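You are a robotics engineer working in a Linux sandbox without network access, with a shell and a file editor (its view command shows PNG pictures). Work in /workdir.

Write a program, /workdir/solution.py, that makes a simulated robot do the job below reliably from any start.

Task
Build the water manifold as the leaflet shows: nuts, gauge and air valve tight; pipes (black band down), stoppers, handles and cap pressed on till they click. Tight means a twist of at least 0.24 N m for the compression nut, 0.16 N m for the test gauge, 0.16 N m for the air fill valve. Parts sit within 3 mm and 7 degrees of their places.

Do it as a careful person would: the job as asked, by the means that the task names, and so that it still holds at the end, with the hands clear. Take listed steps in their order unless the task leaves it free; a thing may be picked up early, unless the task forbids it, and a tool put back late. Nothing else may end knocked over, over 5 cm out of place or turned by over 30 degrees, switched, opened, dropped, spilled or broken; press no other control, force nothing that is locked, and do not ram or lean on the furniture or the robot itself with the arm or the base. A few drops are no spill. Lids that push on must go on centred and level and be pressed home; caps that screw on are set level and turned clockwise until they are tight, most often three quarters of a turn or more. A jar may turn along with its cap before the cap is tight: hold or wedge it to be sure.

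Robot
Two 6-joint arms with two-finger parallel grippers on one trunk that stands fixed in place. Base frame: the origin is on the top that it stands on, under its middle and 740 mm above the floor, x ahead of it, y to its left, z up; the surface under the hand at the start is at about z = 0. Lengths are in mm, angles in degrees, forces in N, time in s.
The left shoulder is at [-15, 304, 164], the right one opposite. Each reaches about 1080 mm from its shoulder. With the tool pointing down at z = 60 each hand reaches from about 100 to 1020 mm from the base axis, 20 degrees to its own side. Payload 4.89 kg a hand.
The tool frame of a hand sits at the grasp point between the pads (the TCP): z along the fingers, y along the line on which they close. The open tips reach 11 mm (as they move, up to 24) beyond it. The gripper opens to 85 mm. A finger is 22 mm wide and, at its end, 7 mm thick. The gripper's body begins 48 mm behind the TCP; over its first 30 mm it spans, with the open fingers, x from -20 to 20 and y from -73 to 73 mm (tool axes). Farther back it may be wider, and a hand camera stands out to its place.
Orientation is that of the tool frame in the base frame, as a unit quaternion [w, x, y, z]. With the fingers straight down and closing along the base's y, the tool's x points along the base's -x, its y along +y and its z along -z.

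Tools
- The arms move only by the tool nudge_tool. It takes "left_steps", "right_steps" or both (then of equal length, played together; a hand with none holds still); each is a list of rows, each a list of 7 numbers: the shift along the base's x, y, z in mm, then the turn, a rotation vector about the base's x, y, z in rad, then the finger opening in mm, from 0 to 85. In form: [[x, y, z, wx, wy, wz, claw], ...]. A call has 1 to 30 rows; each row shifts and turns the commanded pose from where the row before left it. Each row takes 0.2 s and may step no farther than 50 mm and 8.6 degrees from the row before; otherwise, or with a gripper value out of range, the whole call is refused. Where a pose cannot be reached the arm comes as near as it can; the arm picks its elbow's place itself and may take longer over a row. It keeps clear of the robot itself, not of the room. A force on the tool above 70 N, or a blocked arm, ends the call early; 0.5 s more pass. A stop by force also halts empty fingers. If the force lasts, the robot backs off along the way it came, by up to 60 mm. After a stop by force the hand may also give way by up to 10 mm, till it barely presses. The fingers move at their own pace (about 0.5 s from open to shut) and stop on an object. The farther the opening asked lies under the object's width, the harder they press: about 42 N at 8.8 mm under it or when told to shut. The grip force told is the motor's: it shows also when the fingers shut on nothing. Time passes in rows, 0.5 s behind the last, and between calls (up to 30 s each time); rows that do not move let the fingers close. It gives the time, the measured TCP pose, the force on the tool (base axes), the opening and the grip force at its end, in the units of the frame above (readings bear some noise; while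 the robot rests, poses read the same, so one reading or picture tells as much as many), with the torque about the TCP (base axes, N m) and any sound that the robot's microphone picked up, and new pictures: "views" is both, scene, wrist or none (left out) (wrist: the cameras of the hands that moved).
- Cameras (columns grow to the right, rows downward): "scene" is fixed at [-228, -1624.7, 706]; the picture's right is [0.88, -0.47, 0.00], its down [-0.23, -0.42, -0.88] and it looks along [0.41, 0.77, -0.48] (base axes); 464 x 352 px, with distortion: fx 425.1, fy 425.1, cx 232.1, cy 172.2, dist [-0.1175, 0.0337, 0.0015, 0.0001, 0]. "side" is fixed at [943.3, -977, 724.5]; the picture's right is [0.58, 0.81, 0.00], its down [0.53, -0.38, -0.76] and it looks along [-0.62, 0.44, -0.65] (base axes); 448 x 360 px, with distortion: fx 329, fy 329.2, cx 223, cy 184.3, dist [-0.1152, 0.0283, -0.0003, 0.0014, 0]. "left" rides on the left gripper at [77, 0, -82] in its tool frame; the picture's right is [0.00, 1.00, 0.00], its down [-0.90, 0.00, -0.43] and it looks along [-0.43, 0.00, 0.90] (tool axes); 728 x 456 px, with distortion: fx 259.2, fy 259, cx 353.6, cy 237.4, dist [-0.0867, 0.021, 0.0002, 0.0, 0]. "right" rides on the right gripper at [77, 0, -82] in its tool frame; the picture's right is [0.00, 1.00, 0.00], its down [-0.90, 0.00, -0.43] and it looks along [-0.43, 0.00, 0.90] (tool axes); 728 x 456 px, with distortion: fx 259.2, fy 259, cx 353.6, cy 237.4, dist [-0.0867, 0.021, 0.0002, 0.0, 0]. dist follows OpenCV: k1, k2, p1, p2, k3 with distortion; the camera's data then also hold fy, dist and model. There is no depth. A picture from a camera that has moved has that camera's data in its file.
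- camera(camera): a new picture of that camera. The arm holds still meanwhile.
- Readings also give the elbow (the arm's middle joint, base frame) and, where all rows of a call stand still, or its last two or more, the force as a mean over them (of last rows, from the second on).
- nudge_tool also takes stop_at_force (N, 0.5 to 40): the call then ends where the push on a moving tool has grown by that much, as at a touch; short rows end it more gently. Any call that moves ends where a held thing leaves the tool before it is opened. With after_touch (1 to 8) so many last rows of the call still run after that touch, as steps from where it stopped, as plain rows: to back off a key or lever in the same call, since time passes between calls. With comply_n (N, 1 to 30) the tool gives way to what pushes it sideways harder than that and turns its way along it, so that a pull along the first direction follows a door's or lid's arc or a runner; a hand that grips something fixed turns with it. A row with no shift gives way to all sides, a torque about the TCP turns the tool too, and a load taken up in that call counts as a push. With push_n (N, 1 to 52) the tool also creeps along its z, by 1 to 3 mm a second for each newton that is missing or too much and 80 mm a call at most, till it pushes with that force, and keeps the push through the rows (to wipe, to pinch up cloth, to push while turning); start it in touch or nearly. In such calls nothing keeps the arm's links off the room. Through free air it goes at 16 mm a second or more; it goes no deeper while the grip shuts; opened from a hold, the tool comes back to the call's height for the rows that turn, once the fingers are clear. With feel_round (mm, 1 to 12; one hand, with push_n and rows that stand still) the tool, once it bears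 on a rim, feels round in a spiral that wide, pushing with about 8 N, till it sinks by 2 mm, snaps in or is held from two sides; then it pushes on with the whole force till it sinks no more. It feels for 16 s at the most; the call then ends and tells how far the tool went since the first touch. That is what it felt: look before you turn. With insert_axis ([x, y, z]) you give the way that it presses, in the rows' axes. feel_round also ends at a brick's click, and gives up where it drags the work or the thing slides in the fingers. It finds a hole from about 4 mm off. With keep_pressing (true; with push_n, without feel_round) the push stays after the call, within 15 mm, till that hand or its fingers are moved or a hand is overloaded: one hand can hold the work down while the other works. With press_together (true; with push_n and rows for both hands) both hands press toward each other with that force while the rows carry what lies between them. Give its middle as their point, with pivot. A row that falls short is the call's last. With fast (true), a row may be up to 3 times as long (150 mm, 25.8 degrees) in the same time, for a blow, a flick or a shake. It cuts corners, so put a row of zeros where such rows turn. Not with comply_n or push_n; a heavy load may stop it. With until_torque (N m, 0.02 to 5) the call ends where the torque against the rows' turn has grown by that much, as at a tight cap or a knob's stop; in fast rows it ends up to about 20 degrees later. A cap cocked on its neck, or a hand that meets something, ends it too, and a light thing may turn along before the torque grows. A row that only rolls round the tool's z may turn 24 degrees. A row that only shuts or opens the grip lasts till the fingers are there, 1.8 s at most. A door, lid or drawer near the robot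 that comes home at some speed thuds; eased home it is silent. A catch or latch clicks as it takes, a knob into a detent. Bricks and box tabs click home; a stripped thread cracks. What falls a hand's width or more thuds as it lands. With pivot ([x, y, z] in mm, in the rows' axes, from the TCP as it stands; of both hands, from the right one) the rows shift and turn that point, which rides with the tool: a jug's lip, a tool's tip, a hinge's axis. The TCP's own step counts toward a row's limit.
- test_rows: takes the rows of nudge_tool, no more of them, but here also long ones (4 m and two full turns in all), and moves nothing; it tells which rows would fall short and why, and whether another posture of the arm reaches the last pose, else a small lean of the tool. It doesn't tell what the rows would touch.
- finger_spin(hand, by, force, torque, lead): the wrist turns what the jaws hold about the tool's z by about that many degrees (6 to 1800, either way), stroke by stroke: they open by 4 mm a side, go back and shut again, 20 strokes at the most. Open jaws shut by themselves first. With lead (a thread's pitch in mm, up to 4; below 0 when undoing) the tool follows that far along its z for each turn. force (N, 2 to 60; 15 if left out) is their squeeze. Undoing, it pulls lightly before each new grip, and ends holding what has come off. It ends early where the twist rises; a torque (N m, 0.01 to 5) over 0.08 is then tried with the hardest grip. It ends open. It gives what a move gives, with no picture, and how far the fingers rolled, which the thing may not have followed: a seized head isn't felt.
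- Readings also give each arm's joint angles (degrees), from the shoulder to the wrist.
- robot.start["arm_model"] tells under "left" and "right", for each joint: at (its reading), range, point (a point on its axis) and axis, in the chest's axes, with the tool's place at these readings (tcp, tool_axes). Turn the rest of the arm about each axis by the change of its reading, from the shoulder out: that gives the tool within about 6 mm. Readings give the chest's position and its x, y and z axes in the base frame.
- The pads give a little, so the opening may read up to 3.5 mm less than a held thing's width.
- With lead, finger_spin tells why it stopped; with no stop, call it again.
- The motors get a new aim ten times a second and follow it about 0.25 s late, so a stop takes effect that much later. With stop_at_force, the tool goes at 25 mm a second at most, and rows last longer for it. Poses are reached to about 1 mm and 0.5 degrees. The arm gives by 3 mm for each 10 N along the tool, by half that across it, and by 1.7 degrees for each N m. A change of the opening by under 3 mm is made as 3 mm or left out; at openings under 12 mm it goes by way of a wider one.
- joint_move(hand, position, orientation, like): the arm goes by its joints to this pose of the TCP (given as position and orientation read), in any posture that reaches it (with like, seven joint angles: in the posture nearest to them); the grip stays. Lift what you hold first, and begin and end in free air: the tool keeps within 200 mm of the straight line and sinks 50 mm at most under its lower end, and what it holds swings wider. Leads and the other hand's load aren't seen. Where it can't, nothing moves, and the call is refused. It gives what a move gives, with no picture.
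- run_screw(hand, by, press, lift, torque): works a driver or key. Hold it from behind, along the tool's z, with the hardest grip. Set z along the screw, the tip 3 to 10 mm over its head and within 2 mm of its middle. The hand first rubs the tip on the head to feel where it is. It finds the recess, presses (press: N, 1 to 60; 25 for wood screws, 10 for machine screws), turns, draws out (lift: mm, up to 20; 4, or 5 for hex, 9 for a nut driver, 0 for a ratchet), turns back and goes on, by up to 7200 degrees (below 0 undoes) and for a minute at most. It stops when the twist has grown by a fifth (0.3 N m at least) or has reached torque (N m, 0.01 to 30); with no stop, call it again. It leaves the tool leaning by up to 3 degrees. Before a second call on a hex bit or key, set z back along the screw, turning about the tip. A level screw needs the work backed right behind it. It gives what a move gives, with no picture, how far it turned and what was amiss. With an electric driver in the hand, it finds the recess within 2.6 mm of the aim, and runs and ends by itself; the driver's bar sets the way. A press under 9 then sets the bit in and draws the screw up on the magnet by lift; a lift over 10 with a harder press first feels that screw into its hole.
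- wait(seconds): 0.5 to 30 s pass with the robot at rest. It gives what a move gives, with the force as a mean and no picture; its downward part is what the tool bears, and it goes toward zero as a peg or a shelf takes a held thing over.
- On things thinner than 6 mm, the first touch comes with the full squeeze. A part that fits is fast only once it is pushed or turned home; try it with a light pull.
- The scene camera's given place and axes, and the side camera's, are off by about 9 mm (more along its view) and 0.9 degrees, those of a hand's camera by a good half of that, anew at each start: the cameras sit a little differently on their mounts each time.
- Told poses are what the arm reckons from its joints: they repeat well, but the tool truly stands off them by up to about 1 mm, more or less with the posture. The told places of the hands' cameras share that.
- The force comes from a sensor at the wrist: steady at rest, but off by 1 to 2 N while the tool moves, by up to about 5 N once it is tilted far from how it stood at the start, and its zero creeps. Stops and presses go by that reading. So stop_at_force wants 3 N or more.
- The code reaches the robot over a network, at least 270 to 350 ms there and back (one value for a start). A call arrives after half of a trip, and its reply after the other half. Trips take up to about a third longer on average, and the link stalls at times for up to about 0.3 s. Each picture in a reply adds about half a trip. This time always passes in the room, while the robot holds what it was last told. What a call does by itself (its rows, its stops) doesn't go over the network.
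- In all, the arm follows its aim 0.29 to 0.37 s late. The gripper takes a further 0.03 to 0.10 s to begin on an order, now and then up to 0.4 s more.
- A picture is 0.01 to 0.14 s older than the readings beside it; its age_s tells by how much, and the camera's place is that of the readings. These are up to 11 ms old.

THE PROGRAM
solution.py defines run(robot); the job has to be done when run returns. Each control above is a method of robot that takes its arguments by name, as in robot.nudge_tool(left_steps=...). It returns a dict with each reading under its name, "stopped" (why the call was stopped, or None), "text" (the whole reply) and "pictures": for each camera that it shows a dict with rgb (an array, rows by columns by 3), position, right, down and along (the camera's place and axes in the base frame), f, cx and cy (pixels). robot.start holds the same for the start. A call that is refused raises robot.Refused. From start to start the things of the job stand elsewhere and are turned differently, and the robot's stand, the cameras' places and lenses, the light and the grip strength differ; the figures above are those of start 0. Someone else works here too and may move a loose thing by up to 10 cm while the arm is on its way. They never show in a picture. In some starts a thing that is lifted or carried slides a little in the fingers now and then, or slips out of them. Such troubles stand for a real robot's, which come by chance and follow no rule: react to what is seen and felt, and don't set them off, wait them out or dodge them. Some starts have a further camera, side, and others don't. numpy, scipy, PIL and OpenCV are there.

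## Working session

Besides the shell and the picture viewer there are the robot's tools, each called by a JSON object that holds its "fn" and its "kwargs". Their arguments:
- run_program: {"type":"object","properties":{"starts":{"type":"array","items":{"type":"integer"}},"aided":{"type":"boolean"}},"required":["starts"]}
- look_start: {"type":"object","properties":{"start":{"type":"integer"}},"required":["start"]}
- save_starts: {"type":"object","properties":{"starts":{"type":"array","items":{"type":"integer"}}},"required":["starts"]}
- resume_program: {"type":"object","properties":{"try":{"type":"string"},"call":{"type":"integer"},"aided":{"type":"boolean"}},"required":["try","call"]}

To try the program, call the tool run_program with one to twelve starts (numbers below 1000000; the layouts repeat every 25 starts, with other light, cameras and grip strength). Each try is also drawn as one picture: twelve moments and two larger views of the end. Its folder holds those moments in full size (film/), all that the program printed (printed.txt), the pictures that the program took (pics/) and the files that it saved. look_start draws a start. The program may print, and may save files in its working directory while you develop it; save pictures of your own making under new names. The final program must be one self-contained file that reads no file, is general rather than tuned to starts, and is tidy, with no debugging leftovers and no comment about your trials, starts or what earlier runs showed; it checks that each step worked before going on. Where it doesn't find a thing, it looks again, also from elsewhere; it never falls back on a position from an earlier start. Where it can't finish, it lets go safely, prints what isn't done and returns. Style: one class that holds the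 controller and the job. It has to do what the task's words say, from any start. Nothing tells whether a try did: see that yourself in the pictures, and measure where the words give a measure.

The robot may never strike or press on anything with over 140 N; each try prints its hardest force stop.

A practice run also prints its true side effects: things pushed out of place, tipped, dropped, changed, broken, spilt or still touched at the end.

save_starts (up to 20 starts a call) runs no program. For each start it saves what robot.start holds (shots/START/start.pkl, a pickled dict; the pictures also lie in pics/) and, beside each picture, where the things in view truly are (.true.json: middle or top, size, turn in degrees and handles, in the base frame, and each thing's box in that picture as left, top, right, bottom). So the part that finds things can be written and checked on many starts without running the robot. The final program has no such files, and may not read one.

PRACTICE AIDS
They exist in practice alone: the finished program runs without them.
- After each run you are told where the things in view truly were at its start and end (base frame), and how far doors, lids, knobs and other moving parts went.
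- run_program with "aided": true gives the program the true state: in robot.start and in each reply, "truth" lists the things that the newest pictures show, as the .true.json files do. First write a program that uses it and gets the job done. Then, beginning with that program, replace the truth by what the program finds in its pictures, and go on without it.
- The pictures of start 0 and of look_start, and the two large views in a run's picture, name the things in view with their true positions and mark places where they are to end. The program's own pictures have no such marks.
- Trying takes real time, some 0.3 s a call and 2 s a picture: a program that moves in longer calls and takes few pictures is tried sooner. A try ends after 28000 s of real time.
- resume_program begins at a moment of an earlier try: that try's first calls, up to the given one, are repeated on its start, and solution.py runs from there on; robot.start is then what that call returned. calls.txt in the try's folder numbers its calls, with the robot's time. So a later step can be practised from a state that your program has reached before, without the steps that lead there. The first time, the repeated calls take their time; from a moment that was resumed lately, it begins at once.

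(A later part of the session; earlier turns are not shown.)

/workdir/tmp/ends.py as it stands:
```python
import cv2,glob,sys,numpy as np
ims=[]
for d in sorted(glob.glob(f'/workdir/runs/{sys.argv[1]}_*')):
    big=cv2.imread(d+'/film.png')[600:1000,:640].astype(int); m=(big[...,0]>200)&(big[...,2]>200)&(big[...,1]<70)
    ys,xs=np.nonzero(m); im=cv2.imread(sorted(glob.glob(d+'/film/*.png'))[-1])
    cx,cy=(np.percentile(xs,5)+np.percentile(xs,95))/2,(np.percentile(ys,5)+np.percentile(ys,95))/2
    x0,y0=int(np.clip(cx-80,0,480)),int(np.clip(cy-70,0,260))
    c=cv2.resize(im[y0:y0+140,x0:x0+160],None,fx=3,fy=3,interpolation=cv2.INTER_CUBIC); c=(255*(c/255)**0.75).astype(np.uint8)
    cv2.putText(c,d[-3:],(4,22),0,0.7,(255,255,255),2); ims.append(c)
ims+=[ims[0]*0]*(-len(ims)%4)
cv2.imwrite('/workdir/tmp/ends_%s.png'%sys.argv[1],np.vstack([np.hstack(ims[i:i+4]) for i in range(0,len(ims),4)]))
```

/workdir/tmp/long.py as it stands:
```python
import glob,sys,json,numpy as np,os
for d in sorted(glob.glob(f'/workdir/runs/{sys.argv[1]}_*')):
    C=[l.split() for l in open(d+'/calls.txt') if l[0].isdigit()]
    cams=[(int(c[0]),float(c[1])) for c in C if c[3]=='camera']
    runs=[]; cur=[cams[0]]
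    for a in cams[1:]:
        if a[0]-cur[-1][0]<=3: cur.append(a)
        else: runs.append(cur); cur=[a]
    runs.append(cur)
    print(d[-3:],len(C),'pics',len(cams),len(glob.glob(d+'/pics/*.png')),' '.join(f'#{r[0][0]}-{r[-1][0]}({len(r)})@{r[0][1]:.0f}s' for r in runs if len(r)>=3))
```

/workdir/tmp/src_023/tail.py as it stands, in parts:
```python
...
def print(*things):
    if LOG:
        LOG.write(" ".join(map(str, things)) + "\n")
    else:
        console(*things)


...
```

{"fn": "run_program", "kwargs": {"starts": [425,426,427,428,429,430,431,432,433,434,435,436], "aided": false}}

```text
start 425: the program ran to its end; ended at 1622 s after 608 calls; force stops 0; side effects: none; picture: runs/023_start425/film.png
truly, at the start (base frame, mm): water manifold middle [277.0, -590.0, 42.0], turned -90.0 degrees; compression ring middle [403.0, -824.0, 5.0], turned 83.0 degrees; compression ring middle [106.0, -966.0, 5.0], turned -158.0 degrees; compression ring middle [424.0, -692.0, 5.0], turned 156.0 degrees; red pex pipe middle [417.0, -286.0, 53.0], turned -96.0 degrees; compression nut middle [135.0, -851.0, 11.0], turned 139.0 degrees; pipe stopper middle [360.0, -560.0, 11.0], turned 96.0 degrees; red valve handle middle [416.0, -922.0, 7.0], turned -43.0 degrees; white pex pipe middle [412.0, -336.0, 53.0], turned -96.0 degrees; compression nut middle [423.0, -766.0, 11.0], turned 120.0 degrees; pipe stopper middle [187.0, -303.0, 11.0], turned -66.0 degrees; white valve handle middle [338.0, -987.0, 7.0], turned -15.0 degrees; blue pex pipe middle [422.0, -236.0, 53.0], turned -96.0 degrees; compression nut middle [117.0, -614.0, 11.0], turned 14.0 degrees; pipe stopper middle [460.0, -587.0, 11.0], turned -143.0 degrees; blue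 valve handle middle [159.0, -675.0, 7.0], turned 124.0 degrees
truly, at the end (base frame, mm): water manifold middle [280.0, -587.0, 42.0], turned -90.0 degrees; compression ring middle [291.0, -522.0, 72.0], turned 46.0 degrees; compression ring middle [292.0, -651.0, 72.0], turned -163.0 degrees; compression ring middle [292.0, -587.0, 72.0], turned 156.0 degrees; red pex pipe middle [292.0, -522.0, 113.0], turned -126.0 degrees; compression nut middle [292.0, -587.0, 70.0], turned -48.0 degrees; pipe stopper middle [292.0, -652.0, 158.0], turned 170.0 degrees; red valve handle middle [247.0, -522.0, 60.0], turned -90.0 degrees; white pex pipe middle [292.0, -587.0, 113.0], turned -126.0 degrees; compression nut middle [292.0, -522.0, 70.0], turned -92.0 degrees; pipe stopper middle [292.0, -587.0, 158.0], turned -76.0 degrees; white valve handle middle [247.0, -587.0, 60.0], turned 90.0 degrees; blue pex pipe middle [292.0, -652.0, 113.0], turned -98.0 degrees; compression nut middle [292.0, -652.0, 70.0], turned 149.0 degrees; pipe stopper middle [292.0, -522.0, 158.0], turned 101.0 degrees; blue valve handle middle [247.0, -652.0, 60.0], turned 90.0 degrees
Done: white pipe.
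Done: red pipe.
Done: blue pipe.
Done: white ring.
Done: red ring.
Done: blue ring.
Done: white nut.
Done: red nut.
Done: blue nut.
Done: white stopper.
Done: red stopper.
Done: blue stopper.
Done: white handle.
Done: red handle.
Done: blue handle.
Done: valve.
Done: cap.
Done: gauge.

start 426: the program ran to its end; ended at 1607 s after 604 calls; force stops 0; side effects: none; picture: runs/023_start426/film.png
truly, at the start (base frame, mm): water manifold middle [278.0, 10.0, 42.0], turned -90.0 degrees; compression ring middle [486.0, -316.0, 5.0], turned -98.0 degrees; compression ring middle [420.0, -244.0, 5.0], turned -83.0 degrees; compression ring middle [459.0, -243.0, 5.0], turned 112.0 degrees; red pex pipe middle [471.0, 221.0, 53.0], turned -83.0 degrees; compression nut middle [130.0, -91.0, 11.0], turned -138.0 degrees; pipe stopper middle [160.0, 71.0, 11.0], turned 48.0 degrees; red valve handle middle [436.0, 11.0, 7.0], turned -97.0 degrees; white pex pipe middle [477.0, 171.0, 53.0], turned -83.0 degrees; compression nut middle [86.0, -153.0, 11.0], turned 15.0 degrees; pipe stopper middle [136.0, 276.0, 11.0], turned 22.0 degrees; white valve handle middle [128.0, -12.0, 7.0], turned 59.0 degrees; blue pex pipe middle [466.0, 271.0, 53.0], turned -83.0 degrees; compression nut middle [227.0, -336.0, 11.0], turned -5.0 degrees; pipe stopper middle [454.0, 63.0, 11.0], turned 17.0 degrees; blue valve handle middle [423.0, -166.0, 7.0], turned 127.0 degrees
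truly, at the end (base frame, mm): water manifold middle [277.0, 10.0, 42.0], turned -90.0 degrees; compression ring middle [289.0, -55.0, 72.0], turned -98.0 degrees; compression ring middle [290.0, 11.0, 72.0], turned -64.0 degrees; compression ring middle [289.0, 75.0, 72.0], turned 112.0 degrees; red pex pipe middle [289.0, 75.0, 113.0], turned -110.0 degrees; compression nut middle [289.0, 10.0, 70.0], turned 7.0 degrees; pipe stopper middle [289.0, 10.0, 158.0], turned -93.0 degrees; red valve handle middle [244.0, 75.0, 60.0], turned 90.0 degrees; white pex pipe middle [289.0, 10.0, 113.0], turned -111.0 degrees; compression nut middle [289.0, 75.0, 70.0], turned -165.0 degrees; pipe stopper middle [289.0, -55.0, 158.0], turned -87.0 degrees; white valve handle middle [244.0, 10.0, 60.0], turned 90.0 degrees; blue pex pipe middle [289.0, -55.0, 113.0], turned -54.0 degrees; compression nut middle [289.0, -55.0, 70.0], turned 161.0 degrees; pipe stopper middle [289.0, 75.0, 158.0], turned -154.0 degrees; blue valve handle middle [244.0, -55.0, 60.0], turned 90.0 degrees
Done: white pipe.
Done: red pipe.
Done: blue pipe.
Done: white ring.
Done: red ring.
Done: blue ring.
Done: white nut.
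Done: red nut.
Done: blue nut.
Done: white stopper.
Done: red stopper.
Done: blue stopper.
Done: white handle.
Done: red handle.
Done: blue handle.
Done: valve.
Done: cap.
Done: gauge.

start 427: the program ran to its end; ended at 1440 s after 541 calls; force stops 0; side effects: none; picture: runs/023_start427/film.png
truly, at the start (base frame, mm): water manifold middle [260.0, -127.0, 42.0], turned -103.0 degrees; compression ring middle [398.0, -364.0, 5.0], turned 93.0 degrees; compression ring middle [391.0, -409.0, 5.0], turned 72.0 degrees; red pex pipe middle [332.0, 193.0, 53.0], turned -92.0 degrees; compression nut middle [54.0, -271.0, 11.0], turned 54.0 degrees; pipe stopper middle [313.0, 334.0, 11.0], turned 30.0 degrees; red valve handle middle [227.0, -481.0, 7.0], turned -84.0 degrees; white pex pipe middle [330.0, 143.0, 53.0], turned -92.0 degrees; compression nut middle [452.0, -140.0, 11.0], turned 122.0 degrees; pipe stopper middle [421.0, 262.0, 11.0], turned 10.0 degrees; white valve handle middle [460.0, 60.0, 7.0], turned -99.0 degrees; blue pex pipe middle [334.0, 243.0, 53.0], turned -92.0 degrees; compression nut middle [420.0, -500.0, 11.0], turned -122.0 degrees; pipe stopper middle [177.0, 259.0, 11.0], turned -167.0 degrees; blue valve handle middle [319.0, -491.0, 7.0], turned 10.0 degrees; test gauge middle [411.0, -301.0, 22.0], turned 39.0 degrees
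truly, at the end (base frame, mm): water manifold middle [260.0, -127.0, 42.0], turned -103.0 degrees; red pex pipe middle [287.0, -66.0, 113.0], turned -136.0 degrees; compression nut middle [258.0, -193.0, 70.0], turned 53.0 degrees; pipe stopper middle [287.0, -66.0, 158.0], turned 122.0 degrees; red valve handle middle [243.0, -56.0, 60.0], turned 77.0 degrees; white pex pipe middle [273.0, -130.0, 113.0], turned -105.0 degrees; compression nut middle [273.0, -130.0, 70.0], turned -76.0 degrees; pipe stopper middle [273.0, -130.0, 158.0], turned -72.0 degrees; white valve handle middle [229.0, -120.0, 60.0], turned 77.0 degrees; blue pex pipe middle [258.0, -193.0, 113.0], turned -179.0 degrees; compression nut middle [287.0, -66.0, 70.0], turned 60.0 degrees; pipe stopper middle [258.0, -193.0, 158.0], turned 152.0 degrees; blue valve handle middle [214.0, -183.0, 60.0], turned 77.0 degrees; test gauge middle [243.0, -261.0, 77.0], turned 27.0 degrees; air fill valve middle [301.0, -3.0, 76.0], turned -27.0 degrees; valve dust cap middle [301.0, -3.0, 93.0], turned -165.0 degrees
Done: white pipe.
Done: red pipe.
Done: blue pipe.
Done: white ring.
Done: red ring.
Done: blue ring.
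Done: white nut.
Done: red nut.
Done: blue nut.
Done: white stopper.
Done: red stopper.
Done: blue stopper.
Done: white handle.
Done: red handle.
Done: blue handle.
Done: valve.
Done: cap.
Done: gauge.

start 428: the program ran to its end; ended at 1570 s after 585 calls; force stops 0; side effects: none; picture: runs/023_start428/film.png
truly, at the start (base frame, mm): water manifold middle [220.0, -154.0, 42.0], turned -92.0 degrees; compression ring middle [173.0, -565.0, 5.0], turned -137.0 degrees; compression ring middle [262.0, -372.0, 5.0], turned -78.0 degrees; compression ring middle [409.0, -427.0, 5.0], turned 1.0 degrees; red pex pipe middle [323.0, 112.0, 53.0], turned -110.0 degrees; compression nut middle [37.0, -108.0, 11.0], turned -34.0 degrees; pipe stopper middle [168.0, 261.0, 11.0], turned 73.0 degrees; red valve handle middle [231.0, -523.0, 7.0], turned -168.0 degrees; white pex pipe middle [306.0, 65.0, 53.0], turned -110.0 degrees; compression nut middle [399.0, -184.0, 11.0], turned -97.0 degrees; pipe stopper middle [408.0, 50.0, 11.0], turned -65.0 degrees; white valve handle middle [335.0, -269.0, 7.0], turned 32.0 degrees; blue pex pipe middle [340.0, 159.0, 53.0], turned -110.0 degrees; compression nut middle [402.0, -316.0, 11.0], turned -88.0 degrees; pipe stopper middle [94.0, -170.0, 11.0], turned -7.0 degrees; blue valve handle middle [258.0, -426.0, 7.0], turned -80.0 degrees
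truly, at the end (base frame, mm): water manifold middle [238.0, -149.0, 42.0], turned -91.0 degrees; compression ring middle [249.0, -215.0, 72.0], turned -149.0 degrees; compression ring middle [253.0, -85.0, 72.0], turned -82.0 degrees; compression ring middle [251.0, -150.0, 72.0], turned 80.0 degrees; red pex pipe middle [253.0, -85.0, 113.0], turned -97.0 degrees; compression nut middle [249.0, -215.0, 70.0], turned 96.0 degrees; pipe stopper middle [249.0, -215.0, 158.0], turned 164.0 degrees; red valve handle middle [208.0, -84.0, 60.0], turned 89.0 degrees; white pex pipe middle [251.0, -150.0, 113.0], turned -141.0 degrees; compression nut middle [251.0, -150.0, 70.0], turned 77.0 degrees; pipe stopper middle [253.0, -85.0, 158.0], turned -166.0 degrees; white valve handle middle [206.0, -149.0, 60.0], turned -91.0 degrees; blue pex pipe middle [249.0, -215.0, 113.0], turned -94.0 degrees; compression nut middle [253.0, -85.0, 70.0], turned 81.0 degrees; pipe stopper middle [251.0, -150.0, 158.0], turned -16.0 degrees; blue valve handle middle [204.0, -214.0, 60.0], turned 89.0 degrees
Done: white pipe.
Done: red pipe.
Done: blue pipe.
Done: white ring.
Done: red ring.
Done: blue ring.
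Done: white nut.
Done: red nut.
Done: blue nut.
Done: white stopper.
Done: red stopper.
Done: blue stopper.
Done: white handle.
Done: red handle.
Done: blue handle.
Done: valve.
Done: cap.
Done: gauge.

start 429: the program ran to its end; ended at 1783 s after 631 calls; force stops 0; side effects: none; picture: runs/023_start429/film.png
truly, at the start (base frame, mm): water manifold middle [304.0, -491.0, 42.0], turned -98.0 degrees; compression ring middle [427.0, -854.0, 5.0], turned 46.0 degrees; compression ring middle [192.0, -627.0, 5.0], turned 107.0 degrees; compression ring middle [168.0, -892.0, 5.0], turned 30.0 degrees; red pex pipe middle [273.0, -206.0, 53.0], turned -92.0 degrees; compression nut middle [148.0, -527.0, 11.0], turned -128.0 degrees; pipe stopper middle [467.0, -181.0, 11.0], turned 159.0 degrees; red valve handle middle [441.0, -774.0, 7.0], turned 108.0 degrees; white pex pipe middle [271.0, -256.0, 53.0], turned -92.0 degrees; compression nut middle [66.0, -739.0, 11.0], turned 135.0 degrees; pipe stopper middle [179.0, -366.0, 11.0], turned -64.0 degrees; white valve handle middle [246.0, -894.0, 7.0], turned 172.0 degrees; blue pex pipe middle [275.0, -156.0, 53.0], turned -92.0 degrees; compression nut middle [489.0, -707.0, 11.0], turned 101.0 degrees; pipe stopper middle [370.0, -102.0, 11.0], turned -39.0 degrees; blue valve handle middle [112.0, -616.0, 7.0], turned -129.0 degrees
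truly, at the end (base frame, mm): water manifold middle [303.0, -489.0, 42.0], turned -98.0 degrees; compression ring middle [325.0, -426.0, 72.0], turned 25.0 degrees; compression ring middle [307.0, -556.0, 72.0], turned 155.0 degrees; compression ring middle [316.0, -491.0, 72.0], turned 37.0 degrees; red pex pipe middle [325.0, -426.0, 113.0], turned -101.0 degrees; compression nut middle [306.0, -555.0, 70.0], turned -6.0 degrees; pipe stopper middle [316.0, -491.0, 158.0], turned 77.0 degrees; red valve handle middle [280.0, -420.0, 60.0], turned -98.0 degrees; white pex pipe middle [316.0, -491.0, 113.0], turned -100.0 degrees; compression nut middle [325.0, -426.0, 70.0], turned 71.0 degrees; pipe stopper middle [306.0, -555.0, 158.0], turned -119.0 degrees; white valve handle middle [271.0, -484.0, 60.0], turned -98.0 degrees; blue pex pipe middle [306.0, -555.0, 113.0], turned -115.0 degrees; compression nut middle [316.0, -491.0, 70.0], turned -67.0 degrees; pipe stopper middle [325.0, -426.0, 158.0], turned -12.0 degrees; blue valve handle middle [262.0, -549.0, 60.0], turned -98.0 degrees
Done: white pipe.
Done: red pipe.
Done: blue pipe.
Done: white ring.
Done: red ring.
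Done: blue ring.
Done: white nut.
Done: red nut.
Done: blue nut.
Done: white stopper.
Done: red stopper.
Done: blue stopper.
Done: white handle.
Done: red handle.
Done: blue handle.
Done: valve.
Done: cap.
Done: gauge.

start 430: the program ran to its end; ended at 1700 s after 623 calls; force stops 0; side effects: none; picture: runs/023_start430/film.png
truly, at the start (base frame, mm): water manifold middle [181.0, -186.0, 42.0], turned -171.0 degrees; compression ring middle [375.0, -666.0, 5.0], turned -130.0 degrees; compression ring middle [425.0, -547.0, 5.0], turned 95.0 degrees; compression ring middle [261.0, -456.0, 5.0], turned 35.0 degrees; red pex pipe middle [355.0, 8.0, 53.0], turned -80.0 degrees; compression nut middle [436.0, -310.0, 11.0], turned -40.0 degrees; pipe stopper middle [185.0, -11.0, 11.0], turned 38.0 degrees; red valve handle middle [235.0, -522.0, 7.0], turned -118.0 degrees; white pex pipe middle [364.0, -41.0, 53.0], turned -80.0 degrees; compression nut middle [178.0, -536.0, 11.0], turned 125.0 degrees; pipe stopper middle [452.0, -234.0, 11.0], turned 84.0 degrees; white valve handle middle [134.0, -331.0, 7.0], turned 14.0 degrees; blue pex pipe middle [347.0, 57.0, 53.0], turned -80.0 degrees; compression nut middle [332.0, -419.0, 11.0], turned 59.0 degrees; pipe stopper middle [414.0, 87.0, 11.0], turned 134.0 degrees; blue valve handle middle [372.0, -551.0, 7.0], turned -100.0 degrees
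truly, at the end (base frame, mm): water manifold middle [187.0, -158.0, 42.0], turned -171.0 degrees; compression ring middle [254.0, -161.0, 72.0], turned -118.0 degrees; compression ring middle [189.0, -171.0, 72.0], turned 110.0 degrees; red pex pipe middle [253.0, -160.0, 113.0], turned -70.0 degrees; compression nut middle [189.0, -171.0, 70.0], turned 96.0 degrees; pipe stopper middle [125.0, -181.0, 158.0], turned -161.0 degrees; red valve handle middle [246.0, -116.0, 60.0], turned 9.0 degrees; white pex pipe middle [189.0, -171.0, 113.0], turned -61.0 degrees; compression nut middle [125.0, -181.0, 70.0], turned -80.0 degrees; pipe stopper middle [253.0, -160.0, 158.0], turned 104.0 degrees; white valve handle middle [182.0, -126.0, 60.0], turned 9.0 degrees; blue pex pipe middle [125.0, -181.0, 113.0], turned -37.0 degrees; compression nut middle [253.0, -160.0, 70.0], turned -65.0 degrees; pipe stopper middle [189.0, -171.0, 158.0], turned 129.0 degrees; blue valve handle middle [118.0, -137.0, 60.0], turned 9.0 degrees; test gauge middle [56.0, -192.0, 77.0], turned -37.0 degrees
Done: white pipe.
Done: red pipe.
Done: blue pipe.
Done: white ring.
Done: red ring.
Done: blue ring.
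Done: white nut.
Done: red nut.
Done: blue nut.
Done: white stopper.
Done: red stopper.
Done: blue stopper.
Done: white handle.
Done: red handle.
Done: blue handle.
Done: valve.
Done: cap.
Done: gauge.

start 431: the program ran to its end; ended at 1421 s after 538 calls; force stops 0; side effects: none; picture: runs/023_start431/film.png
truly, at the start (base frame, mm): water manifold middle [284.0, -6.0, 42.0], turned -89.0 degrees; compression ring middle [418.0, -285.0, 5.0], turned 32.0 degrees; compression ring middle [398.0, -28.0, 5.0], turned -180.0 degrees; compression ring middle [142.0, -303.0, 5.0], turned 16.0 degrees; red pex pipe middle [336.0, 259.0, 53.0], turned -89.0 degrees; compression nut middle [400.0, -152.0, 11.0], turned -23.0 degrees; pipe stopper middle [447.0, 170.0, 11.0], turned -122.0 degrees; red valve handle middle [356.0, -300.0, 7.0], turned 93.0 degrees; white pex pipe middle [336.0, 209.0, 53.0], turned -89.0 degrees; compression nut middle [474.0, -414.0, 11.0], turned 0.0 degrees; pipe stopper middle [217.0, 387.0, 11.0], turned 14.0 degrees; white valve handle middle [157.0, 54.0, 7.0], turned -93.0 degrees; blue pex pipe middle [335.0, 309.0, 53.0], turned -89.0 degrees; compression nut middle [94.0, 26.0, 11.0], turned 40.0 degrees; pipe stopper middle [453.0, 6.0, 11.0], turned 16.0 degrees; blue valve handle middle [301.0, -341.0, 7.0], turned -165.0 degrees
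truly, at the end (base frame, mm): water manifold middle [283.0, -5.0, 42.0], turned -89.0 degrees; compression ring middle [295.0, 60.0, 72.0], turned 30.0 degrees; compression ring middle [295.0, -5.0, 72.0], turned -149.0 degrees; compression ring middle [297.0, -71.0, 72.0], turned -26.0 degrees; red pex pipe middle [295.0, 60.0, 113.0], turned -116.0 degrees; compression nut middle [295.0, -5.0, 70.0], turned 136.0 degrees; pipe stopper middle [295.0, -5.0, 158.0], turned 173.0 degrees; red valve handle middle [250.0, 59.0, 60.0], turned 90.0 degrees; white pex pipe middle [295.0, -5.0, 113.0], turned -85.0 degrees; compression nut middle [294.0, 60.0, 70.0], turned 135.0 degrees; pipe stopper middle [296.0, -70.0, 158.0], turned 176.0 degrees; white valve handle middle [250.0, -6.0, 60.0], turned 91.0 degrees; blue pex pipe middle [296.0, -70.0, 113.0], turned -166.0 degrees; compression nut middle [296.0, -70.0, 70.0], turned 97.0 degrees; pipe stopper middle [295.0, 60.0, 158.0], turned -169.0 degrees; blue valve handle middle [251.0, -71.0, 60.0], turned 91.0 degrees
Done: white pipe.
Done: red pipe.
Done: blue pipe.
Done: white ring.
Done: red ring.
Done: blue ring.
Done: white nut.
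Done: red nut.
Done: blue nut.
Done: white stopper.
Done: red stopper.
Done: blue stopper.
Done: white handle.
Done: red handle.
Done: blue handle.
Done: valve.
Done: cap.
Done: gauge.

start 432: the program ran to its end; ended at 1490 s after 559 calls; force stops 0; side effects: none; picture: runs/023_start432/film.png
truly, at the start (base frame, mm): water manifold middle [192.0, -198.0, 42.0], turned -177.0 degrees; compression ring middle [267.0, -481.0, 5.0], turned 88.0 degrees; compression ring middle [218.0, -543.0, 5.0], turned -173.0 degrees; red pex pipe middle [399.0, 119.0, 53.0], turned -74.0 degrees; compression nut middle [241.0, -600.0, 11.0], turned -164.0 degrees; pipe stopper middle [208.0, 40.0, 11.0], turned -162.0 degrees; red valve handle middle [387.0, -477.0, 7.0], turned -150.0 degrees; white pex pipe middle [413.0, 71.0, 53.0], turned -74.0 degrees; compression nut middle [337.0, -396.0, 11.0], turned -47.0 degrees; pipe stopper middle [273.0, 54.0, 11.0], turned -155.0 degrees; white valve handle middle [246.0, -432.0, 7.0], turned -172.0 degrees; blue pex pipe middle [385.0, 167.0, 53.0], turned -74.0 degrees; compression nut middle [443.0, -303.0, 11.0], turned -46.0 degrees; pipe stopper middle [156.0, 146.0, 11.0], turned -11.0 degrees; blue valve handle middle [454.0, -166.0, 7.0], turned 34.0 degrees; test gauge middle [313.0, -63.0, 22.0], turned -87.0 degrees
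truly, at the end (base frame, mm): water manifold middle [189.0, -169.0, 42.0], turned -176.0 degrees; red pex pipe middle [255.0, -177.0, 113.0], turned -86.0 degrees; compression nut middle [125.0, -186.0, 70.0], turned -27.0 degrees; pipe stopper middle [190.0, -181.0, 158.0], turned 169.0 degrees; red valve handle middle [252.0, -132.0, 60.0], turned 3.0 degrees; white pex pipe middle [190.0, -181.0, 113.0], turned -83.0 degrees; compression nut middle [255.0, -177.0, 70.0], turned 175.0 degrees; pipe stopper middle [255.0, -177.0, 158.0], turned 109.0 degrees; white valve handle middle [187.0, -136.0, 60.0], turned 4.0 degrees; blue pex pipe middle [125.0, -186.0, 113.0], turned -146.0 degrees; compression nut middle [190.0, -181.0, 70.0], turned 129.0 degrees; pipe stopper middle [125.0, -186.0, 158.0], turned 121.0 degrees; blue valve handle middle [122.0, -141.0, 60.0], turned 4.0 degrees; test gauge middle [55.0, -190.0, 77.0], turned -114.0 degrees; air fill valve middle [319.0, -173.0, 76.0], turned 108.0 degrees
Done: white pipe.
Done: red pipe.
Done: blue pipe.
Done: white ring.
Done: red ring.
Done: blue ring.
Done: white nut.
Done: red nut.
Done: blue nut.
Done: white stopper.
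Done: red stopper.
Done: blue stopper.
Done: white handle.
Done: red handle.
Done: blue handle.
Done: valve.
Done: cap.
Done: gauge.

start 433: the program ran to its end; ended at 1484 s after 556 calls; force stops 0; side effects: none; picture: runs/023_start433/film.png
truly, at the start (base frame, mm): water manifold middle [198.0, -184.0, 42.0], turned -176.0 degrees; compression ring middle [248.0, -511.0, 5.0], turned 111.0 degrees; compression ring middle [403.0, -390.0, 5.0], turned 34.0 degrees; compression ring middle [273.0, -586.0, 5.0], turned -11.0 degrees; red pex pipe middle [358.0, 40.0, 53.0], turned -76.0 degrees; compression nut middle [386.0, -311.0, 11.0], turned 70.0 degrees; pipe stopper middle [469.0, -114.0, 11.0], turned 26.0 degrees; red valve handle middle [169.0, -290.0, 7.0], turned -160.0 degrees; white pex pipe middle [370.0, -9.0, 53.0], turned -76.0 degrees; compression nut middle [424.0, -560.0, 11.0], turned -99.0 degrees; pipe stopper middle [272.0, 169.0, 11.0], turned -151.0 degrees; white valve handle middle [194.0, -377.0, 7.0], turned 176.0 degrees; blue pex pipe middle [346.0, 88.0, 53.0], turned -76.0 degrees; compression nut middle [161.0, -502.0, 11.0], turned 5.0 degrees; pipe stopper middle [450.0, 125.0, 11.0], turned 63.0 degrees; blue valve handle middle [313.0, -566.0, 7.0], turned 87.0 degrees
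truly, at the end (base frame, mm): water manifold middle [195.0, -168.0, 42.0], turned -175.0 degrees; compression ring middle [132.0, -187.0, 72.0], turned 125.0 degrees; compression ring middle [196.0, -181.0, 72.0], turned 49.0 degrees; compression ring middle [260.0, -176.0, 72.0], turned -17.0 degrees; red pex pipe middle [261.0, -175.0, 113.0], turned -71.0 degrees; compression nut middle [196.0, -181.0, 70.0], turned -151.0 degrees; pipe stopper middle [131.0, -186.0, 158.0], turned 69.0 degrees; red valve handle middle [257.0, -131.0, 60.0], turned 5.0 degrees; white pex pipe middle [196.0, -181.0, 113.0], turned -69.0 degrees; compression nut middle [261.0, -175.0, 70.0], turned 47.0 degrees; pipe stopper middle [196.0, -181.0, 158.0], turned 169.0 degrees; white valve handle middle [192.0, -136.0, 60.0], turned 5.0 degrees; blue pex pipe middle [131.0, -186.0, 113.0], turned -41.0 degrees; compression nut middle [131.0, -186.0, 70.0], turned -52.0 degrees; pipe stopper middle [261.0, -175.0, 158.0], turned 110.0 degrees; blue valve handle middle [127.0, -142.0, 60.0], turned 5.0 degrees
Done: white pipe.
Done: red pipe.
Done: blue pipe.
Done: white ring.
Done: red ring.
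Done: blue ring.
Done: white nut.
Done: red nut.
Done: blue nut.
Done: white stopper.
Done: red stopper.
Done: blue stopper.
Done: white handle.
Done: red handle.
Done: blue handle.
Done: valve.
Done: cap.
Done: gauge.

start 434: the program ran to its end; ended at 1399 s after 530 calls; force stops 0; side effects: none; picture: runs/023_start434/film.png
truly, at the start (base frame, mm): water manifold middle [205.0, -94.0, 42.0], turned 110.0 degrees; compression ring middle [425.0, -366.0, 5.0], turned 142.0 degrees; compression ring middle [383.0, -479.0, 5.0], turned 65.0 degrees; compression ring middle [416.0, -313.0, 5.0], turned -66.0 degrees; red pex pipe middle [374.0, 215.0, 53.0], turned -90.0 degrees; compression nut middle [253.0, -309.0, 11.0], turned 80.0 degrees; pipe stopper middle [207.0, 299.0, 11.0], turned 32.0 degrees; red valve handle middle [274.0, -370.0, 7.0], turned -81.0 degrees; white pex pipe middle [374.0, 165.0, 53.0], turned -90.0 degrees; compression nut middle [199.0, -320.0, 11.0], turned -22.0 degrees; pipe stopper middle [426.0, 94.0, 11.0], turned -99.0 degrees; white valve handle middle [355.0, -7.0, 7.0], turned 114.0 degrees; blue pex pipe middle [374.0, 265.0, 53.0], turned -90.0 degrees; compression nut middle [376.0, -210.0, 11.0], turned 171.0 degrees; pipe stopper middle [383.0, -59.0, 11.0], turned -168.0 degrees; blue valve handle middle [68.0, -256.0, 7.0], turned 92.0 degrees
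truly, at the end (base frame, mm): water manifold middle [205.0, -96.0, 42.0], turned 110.0 degrees; compression ring middle [215.0, -162.0, 72.0], turned 152.0 degrees; compression ring middle [171.0, -39.0, 72.0], turned 62.0 degrees; compression ring middle [193.0, -101.0, 72.0], turned -45.0 degrees; red pex pipe middle [215.0, -162.0, 113.0], turned -164.0 degrees; compression nut middle [215.0, -162.0, 70.0], turned -146.0 degrees; pipe stopper middle [171.0, -39.0, 158.0], turned -149.0 degrees; red valve handle middle [258.0, -147.0, 60.0], turned -70.0 degrees; white pex pipe middle [193.0, -101.0, 113.0], turned -83.0 degrees; compression nut middle [171.0, -39.0, 70.0], turned 137.0 degrees; pipe stopper middle [193.0, -101.0, 158.0], turned -173.0 degrees; white valve handle middle [236.0, -85.0, 60.0], turned -71.0 degrees; blue pex pipe middle [171.0, -39.0, 113.0], turned -41.0 degrees; compression nut middle [193.0, -101.0, 70.0], turned -53.0 degrees; pipe stopper middle [215.0, -162.0, 158.0], turned 169.0 degrees; blue valve handle middle [214.0, -24.0, 60.0], turned -70.0 degrees
Done: white pipe.
Done: red pipe.
Done: blue pipe.
Done: white ring.
Done: red ring.
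Done: blue ring.
Done: white nut.
Done: red nut.
Done: blue nut.
Done: white stopper.
Done: red stopper.
Done: blue stopper.
Done: white handle.
Done: red handle.
Done: blue handle.
Done: valve.
Done: cap.
Done: gauge.

start 435: the program ran to its end; ended at 1596 s after 567 calls; force stops 0; side effects: none; picture: runs/023_start435/film.png
truly, at the start (base frame, mm): water manifold middle [285.0, -86.0, 42.0], turned -92.0 degrees; compression ring middle [497.0, -363.0, 5.0], turned -76.0 degrees; compression ring middle [194.0, -493.0, 5.0], turned -135.0 degrees; compression ring middle [448.0, -248.0, 5.0], turned 57.0 degrees; red pex pipe middle [449.0, 198.0, 53.0], turned -102.0 degrees; compression nut middle [72.0, -160.0, 11.0], turned 133.0 degrees; pipe stopper middle [240.0, 271.0, 11.0], turned 136.0 degrees; red valve handle middle [455.0, -364.0, 7.0], turned -96.0 degrees; white pex pipe middle [438.0, 149.0, 53.0], turned -102.0 degrees; compression nut middle [261.0, -461.0, 11.0], turned 144.0 degrees; pipe stopper middle [377.0, -146.0, 11.0], turned -79.0 degrees; white valve handle middle [395.0, -359.0, 7.0], turned -133.0 degrees; blue pex pipe middle [459.0, 247.0, 53.0], turned -102.0 degrees; compression nut middle [399.0, -245.0, 11.0], turned 79.0 degrees; pipe stopper middle [275.0, 220.0, 11.0], turned -117.0 degrees; blue valve handle middle [165.0, -74.0, 7.0], turned -20.0 degrees
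truly, at the end (base frame, mm): water manifold middle [284.0, -84.0, 42.0], turned -92.0 degrees; compression ring middle [299.0, -19.0, 72.0], turned -61.0 degrees; compression ring middle [294.0, -150.0, 72.0], turned -146.0 degrees; compression ring middle [296.0, -85.0, 72.0], turned 89.0 degrees; red pex pipe middle [298.0, -19.0, 113.0], turned -149.0 degrees; compression nut middle [296.0, -84.0, 70.0], turned -91.0 degrees; pipe stopper middle [296.0, -84.0, 158.0], turned -166.0 degrees; red valve handle middle [253.0, -18.0, 60.0], turned 89.0 degrees; white pex pipe middle [296.0, -84.0, 113.0], turned -100.0 degrees; compression nut middle [294.0, -149.0, 70.0], turned -31.0 degrees; pipe stopper middle [294.0, -149.0, 158.0], turned 175.0 degrees; white valve handle middle [251.0, -83.0, 60.0], turned 89.0 degrees; blue pex pipe middle [294.0, -149.0, 113.0], turned -163.0 degrees; compression nut middle [298.0, -19.0, 70.0], turned -119.0 degrees; pipe stopper middle [298.0, -19.0, 158.0], turned 164.0 degrees; blue valve handle middle [249.0, -148.0, 60.0], turned -91.0 degrees
Done: white pipe.
Done: red pipe.
Done: blue pipe.
Done: white ring.
Done: red ring.
Done: blue ring.
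Done: white nut.
Done: red nut.
Done: blue nut.
Done: white stopper.
Done: red stopper.
Done: blue stopper.
Done: white handle.
Done: red handle.
Done: blue handle.
Done: valve.
Done: cap.
Done: gauge.

start 436: the program ran to its end; ended at 1583 s after 605 calls; force stops 0; side effects: none; picture: runs/023_start436/film.png
truly, at the start (base frame, mm): water manifold middle [276.0, -88.0, 42.0], turned -95.0 degrees; compression ring middle [553.0, -382.0, 5.0], turned -97.0 degrees; compression ring middle [159.0, -134.0, 5.0], turned -129.0 degrees; compression ring middle [464.0, -176.0, 5.0], turned 152.0 degrees; red pex pipe middle [380.0, 190.0, 53.0], turned -90.0 degrees; compression nut middle [425.0, -5.0, 11.0], turned -7.0 degrees; pipe stopper middle [276.0, 254.0, 11.0], turned 178.0 degrees; red valve handle middle [500.0, -450.0, 7.0], turned 63.0 degrees; white pex pipe middle [380.0, 140.0, 53.0], turned -90.0 degrees; compression nut middle [240.0, -424.0, 11.0], turned -164.0 degrees; pipe stopper middle [440.0, 253.0, 11.0], turned -97.0 degrees; white valve handle middle [467.0, -112.0, 7.0], turned -96.0 degrees; blue pex pipe middle [380.0, 240.0, 53.0], turned -90.0 degrees; compression nut middle [256.0, -366.0, 11.0], turned -25.0 degrees; pipe stopper middle [169.0, 275.0, 11.0], turned -114.0 degrees; blue valve handle middle [334.0, -333.0, 7.0], turned 80.0 degrees
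truly, at the end (base frame, mm): water manifold middle [273.0, -89.0, 42.0], turned -95.0 degrees; compression ring middle [279.0, -155.0, 72.0], turned -73.0 degrees; compression ring middle [291.0, -25.0, 72.0], turned -160.0 degrees; compression ring middle [285.0, -89.0, 72.0], turned 172.0 degrees; red pex pipe middle [291.0, -25.0, 113.0], turned -125.0 degrees; compression nut middle [285.0, -90.0, 70.0], turned 147.0 degrees; pipe stopper middle [291.0, -25.0, 158.0], turned -176.0 degrees; red valve handle middle [247.0, -21.0, 60.0], turned 84.0 degrees; white pex pipe middle [285.0, -90.0, 113.0], turned -95.0 degrees; compression nut middle [279.0, -155.0, 70.0], turned -12.0 degrees; pipe stopper middle [285.0, -90.0, 158.0], turned 164.0 degrees; white valve handle middle [240.0, -86.0, 60.0], turned 84.0 degrees; blue pex pipe middle [279.0, -155.0, 113.0], turned -171.0 degrees; compression nut middle [291.0, -25.0, 70.0], turned 162.0 degrees; pipe stopper middle [279.0, -155.0, 158.0], turned 165.0 degrees; blue valve handle middle [234.0, -151.0, 60.0], turned 84.0 degrees
Done: white pipe.
Done: red pipe.
Done: blue pipe.
Done: white ring.
Done: red ring.
Done: blue ring.
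Done: white nut.
Done: red nut.
Done: blue nut.
Done: white stopper.
Done: red stopper.
Done: blue stopper.
Done: white handle.
Done: red handle.
Done: blue handle.
Done: valve.
Done: cap.
Done: gauge.
```

```bash
cd /workdir; cmp solution.py tmp/final_023.py && cmp solution.py runs/023_start436/solution.py && echo "solution.py is the tested file"; python tmp/ends.py 023; python tmp/long.py 023; grep -L Stopped runs/023_*/printed.txt | wc -l; grep -c Done runs/023_*/printed.txt | cut -d: -f2 | tr '\n' ' '
```

```text
solution.py is the tested file
425 608 pics 67 71 #6-23(9)@18s #469-478(5)@1216s #485-494(5)@1258s
426 604 pics 72 76 #5-22(9)@12s #280-289(5)@685s #551-564(7)@1432s
427 541 pics 55 59 #5-22(9)@13s
428 585 pics 63 67 #6-23(9)@14s #450-459(5)@1169s
429 631 pics 70 74 #6-23(9)@16s #117-125(5)@271s #333-344(6)@878s
430 623 pics 73 77 #6-23(9)@14s #430-438(5)@1091s #539-548(5)@1453s #576-582(4)@1544s
431 538 pics 56 60 #5-22(9)@11s
432 559 pics 60 64 #5-22(9)@14s #343-349(4)@884s
433 556 pics 61 65 #6-23(9)@16s #274-283(5)@672s
434 530 pics 52 56 #5-22(9)@12s
435 567 pics 63 67 #5-26(11)@12s #320-326(4)@850s
436 605 pics 68 72 #5-22(9)@12s #233-242(5)@530s #248-256(5)@565s
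12
18 18 18 18 18 18 18 18 18 18 18 18 Traceback (most recent call last):
  File "/workdir/tmp/ends.py", line 6, in <module>
    cx,cy=(np.percentile(xs,5)+np.percentile(xs,95))/2,(np.percentile(ys,5)+np.percentile(ys,95))/2
           ~~~~~~~~~~~~~^^^^^^
    return _quantile_unchecked(
        a, q, axis, out, overwrite_input, method, keepdims, weights)
    return _ureduce(a,
                    func=_quantile_ureduce_func,
    ...<5 lines>...
                    overwrite_input=overwrite_input,
                    method=method)
    r = func(a, **kwargs)
    result = _quantile(arr,
                       quantiles=q,
    ...<2 lines>...
                       out=out,
                       weights=wgt)
    previous = arr[previous_indexes]
               ~~~^^^^^^^^^^^^^^^^^^
IndexError: index 0 is out of bounds for axis 0 with size 0
```

View /workdir/tmp/ends_023.png

```text
The path /workdir/tmp/ends_023.png does not exist. Please provide a valid path.
```

```bash
cd /workdir; cmp solution.py mb.py && echo same; cat tmp/ends.py; ls -d */023_* 2>/dev/null | head -20; ls
```

```text
same
import cv2,glob,sys,numpy as np
ims=[]
for d in sorted(glob.glob(f'/workdir/runs/{sys.argv[1]}_*')):
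    big=cv2.imread(d+'/film.png')[600:1000,:640].astype(int); m=(big[...,0]>200)&(big[...,2]>200)&(big[...,1]<70)
    ys,xs=np.nonzero(m); im=cv2.imread(sorted(glob.glob(d+'/film/*.png'))[-1])
    cx,cy=(np.percentile(xs,5)+np.percentile(xs,95))/2,(np.percentile(ys,5)+np.percentile(ys,95))/2
    x0,y0=int(np.clip(cx-80,0,480)),int(np.clip(cy-70,0,260))
    c=cv2.resize(im[y0:y0+140,x0:x0+160],None,fx=3,fy=3,interpolation=cv2.INTER_CUBIC); c=(255*(c/255)**0.75).astype(np.uint8)
    cv2.putText(c,d[-3:],(4,22),0,0.7,(255,255,255),2); ims.append(c)
ims+=[ims[0]*0]*(-len(ims)%4)
cv2.imwrite('/workdir/tmp/ends_%s.png'%sys.argv[1],np.vstack([np.hstack(ims[i:i+4]) for i in range(0,len(ims),4)]))
runs/023_start425
runs/023_start426
runs/023_start427
runs/023_start428
runs/023_start429
runs/023_start430
runs/023_start431
runs/023_start432
runs/023_start433
runs/023_start434
runs/023_start435
runs/023_start436
dev
ed.py
mb.py
mk.sh
pics
runs
sheet.py
shots
solution.py
src
start0
tmp
tools_sheet.py
```

```bash
cd /workdir; python - <<'E'
import cv2,glob,numpy as np
ims=[]
for d in sorted(glob.glob('/workdir/runs/023_*')):
    big=cv2.imread(d+'/film.png')[600:1000,:640].astype(int); m=(big[...,0]>200)&(big[...,2]>200)&(big[...,1]<70)
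    ys,xs=np.nonzero(m); im=cv2.imread(sorted(glob.glob(d+'/film/*.png'))[-1])
    if len(xs)==0:
        print('no box',d); c=cv2.resize(im,(480,420))
    else:
        cx,cy=(np.percentile(xs,5)+np.percentile(xs,95))/2,(np.percentile(ys,5)+np.percentile(ys,95))/2
        x0,y0=int(np.clip(cx-80,0,480)),int(np.clip(cy-70,0,260))
        c=cv2.resize(im[y0:y0+140,x0:x0+160],None,fx=3,fy=3,interpolation=cv2.INTER_CUBIC)
    c=(255*(c/255)**0.75).astype(np.uint8)
    cv2.putText(c,d[-3:],(4,22),0,0.7,(255,255,255),2); ims.append(c)
cv2.imwrite('/workdir/tmp/ends_023.png',np.vstack([np.hstack(ims[i:i+4]) for i in range(0,len(ims),4)]))
E
cat tmp/seq.py
```

```text
no box /workdir/runs/023_start429
import glob,sys,json,numpy as np,os,cv2
run,a,b=sys.argv[1],int(sys.argv[2]),int(sys.argv[3]); d=f'/workdir/runs/{run}'
C=[l.split() for l in open(d+'/calls.txt') if l[0].isdigit()]
cams=[(int(c[0]),float(c[1])) for c in C if c[3]=='camera']
P=[p for p in sorted(glob.glob(d+'/pics/*.png'),key=lambda p:int(os.path.basename(p).split('_')[0])) if not os.path.basename(p).startswith('000')]
ims=[]
for (k,t),p in zip(cams,P):
    if a<=k<=b:
        im=cv2.resize(cv2.imread(p),(400,250),interpolation=cv2.INTER_AREA); j=json.load(open(p[:-3]+'json'))
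        cv2.putText(im,f"{k} {t:.0f}s {os.path.basename(p)[4]} {np.round(j['position']).astype(int)}",(3,243),0,0.5,(0,255,255),1,cv2.LINE_AA); ims.append(im)
ims+=[ims[0]*0]*(-len(ims)%5)
cv2.imwrite(sys.argv[4],np.vstack([np.hstack(ims[i:i+5]) for i in range(0,len(ims),5)]))
```

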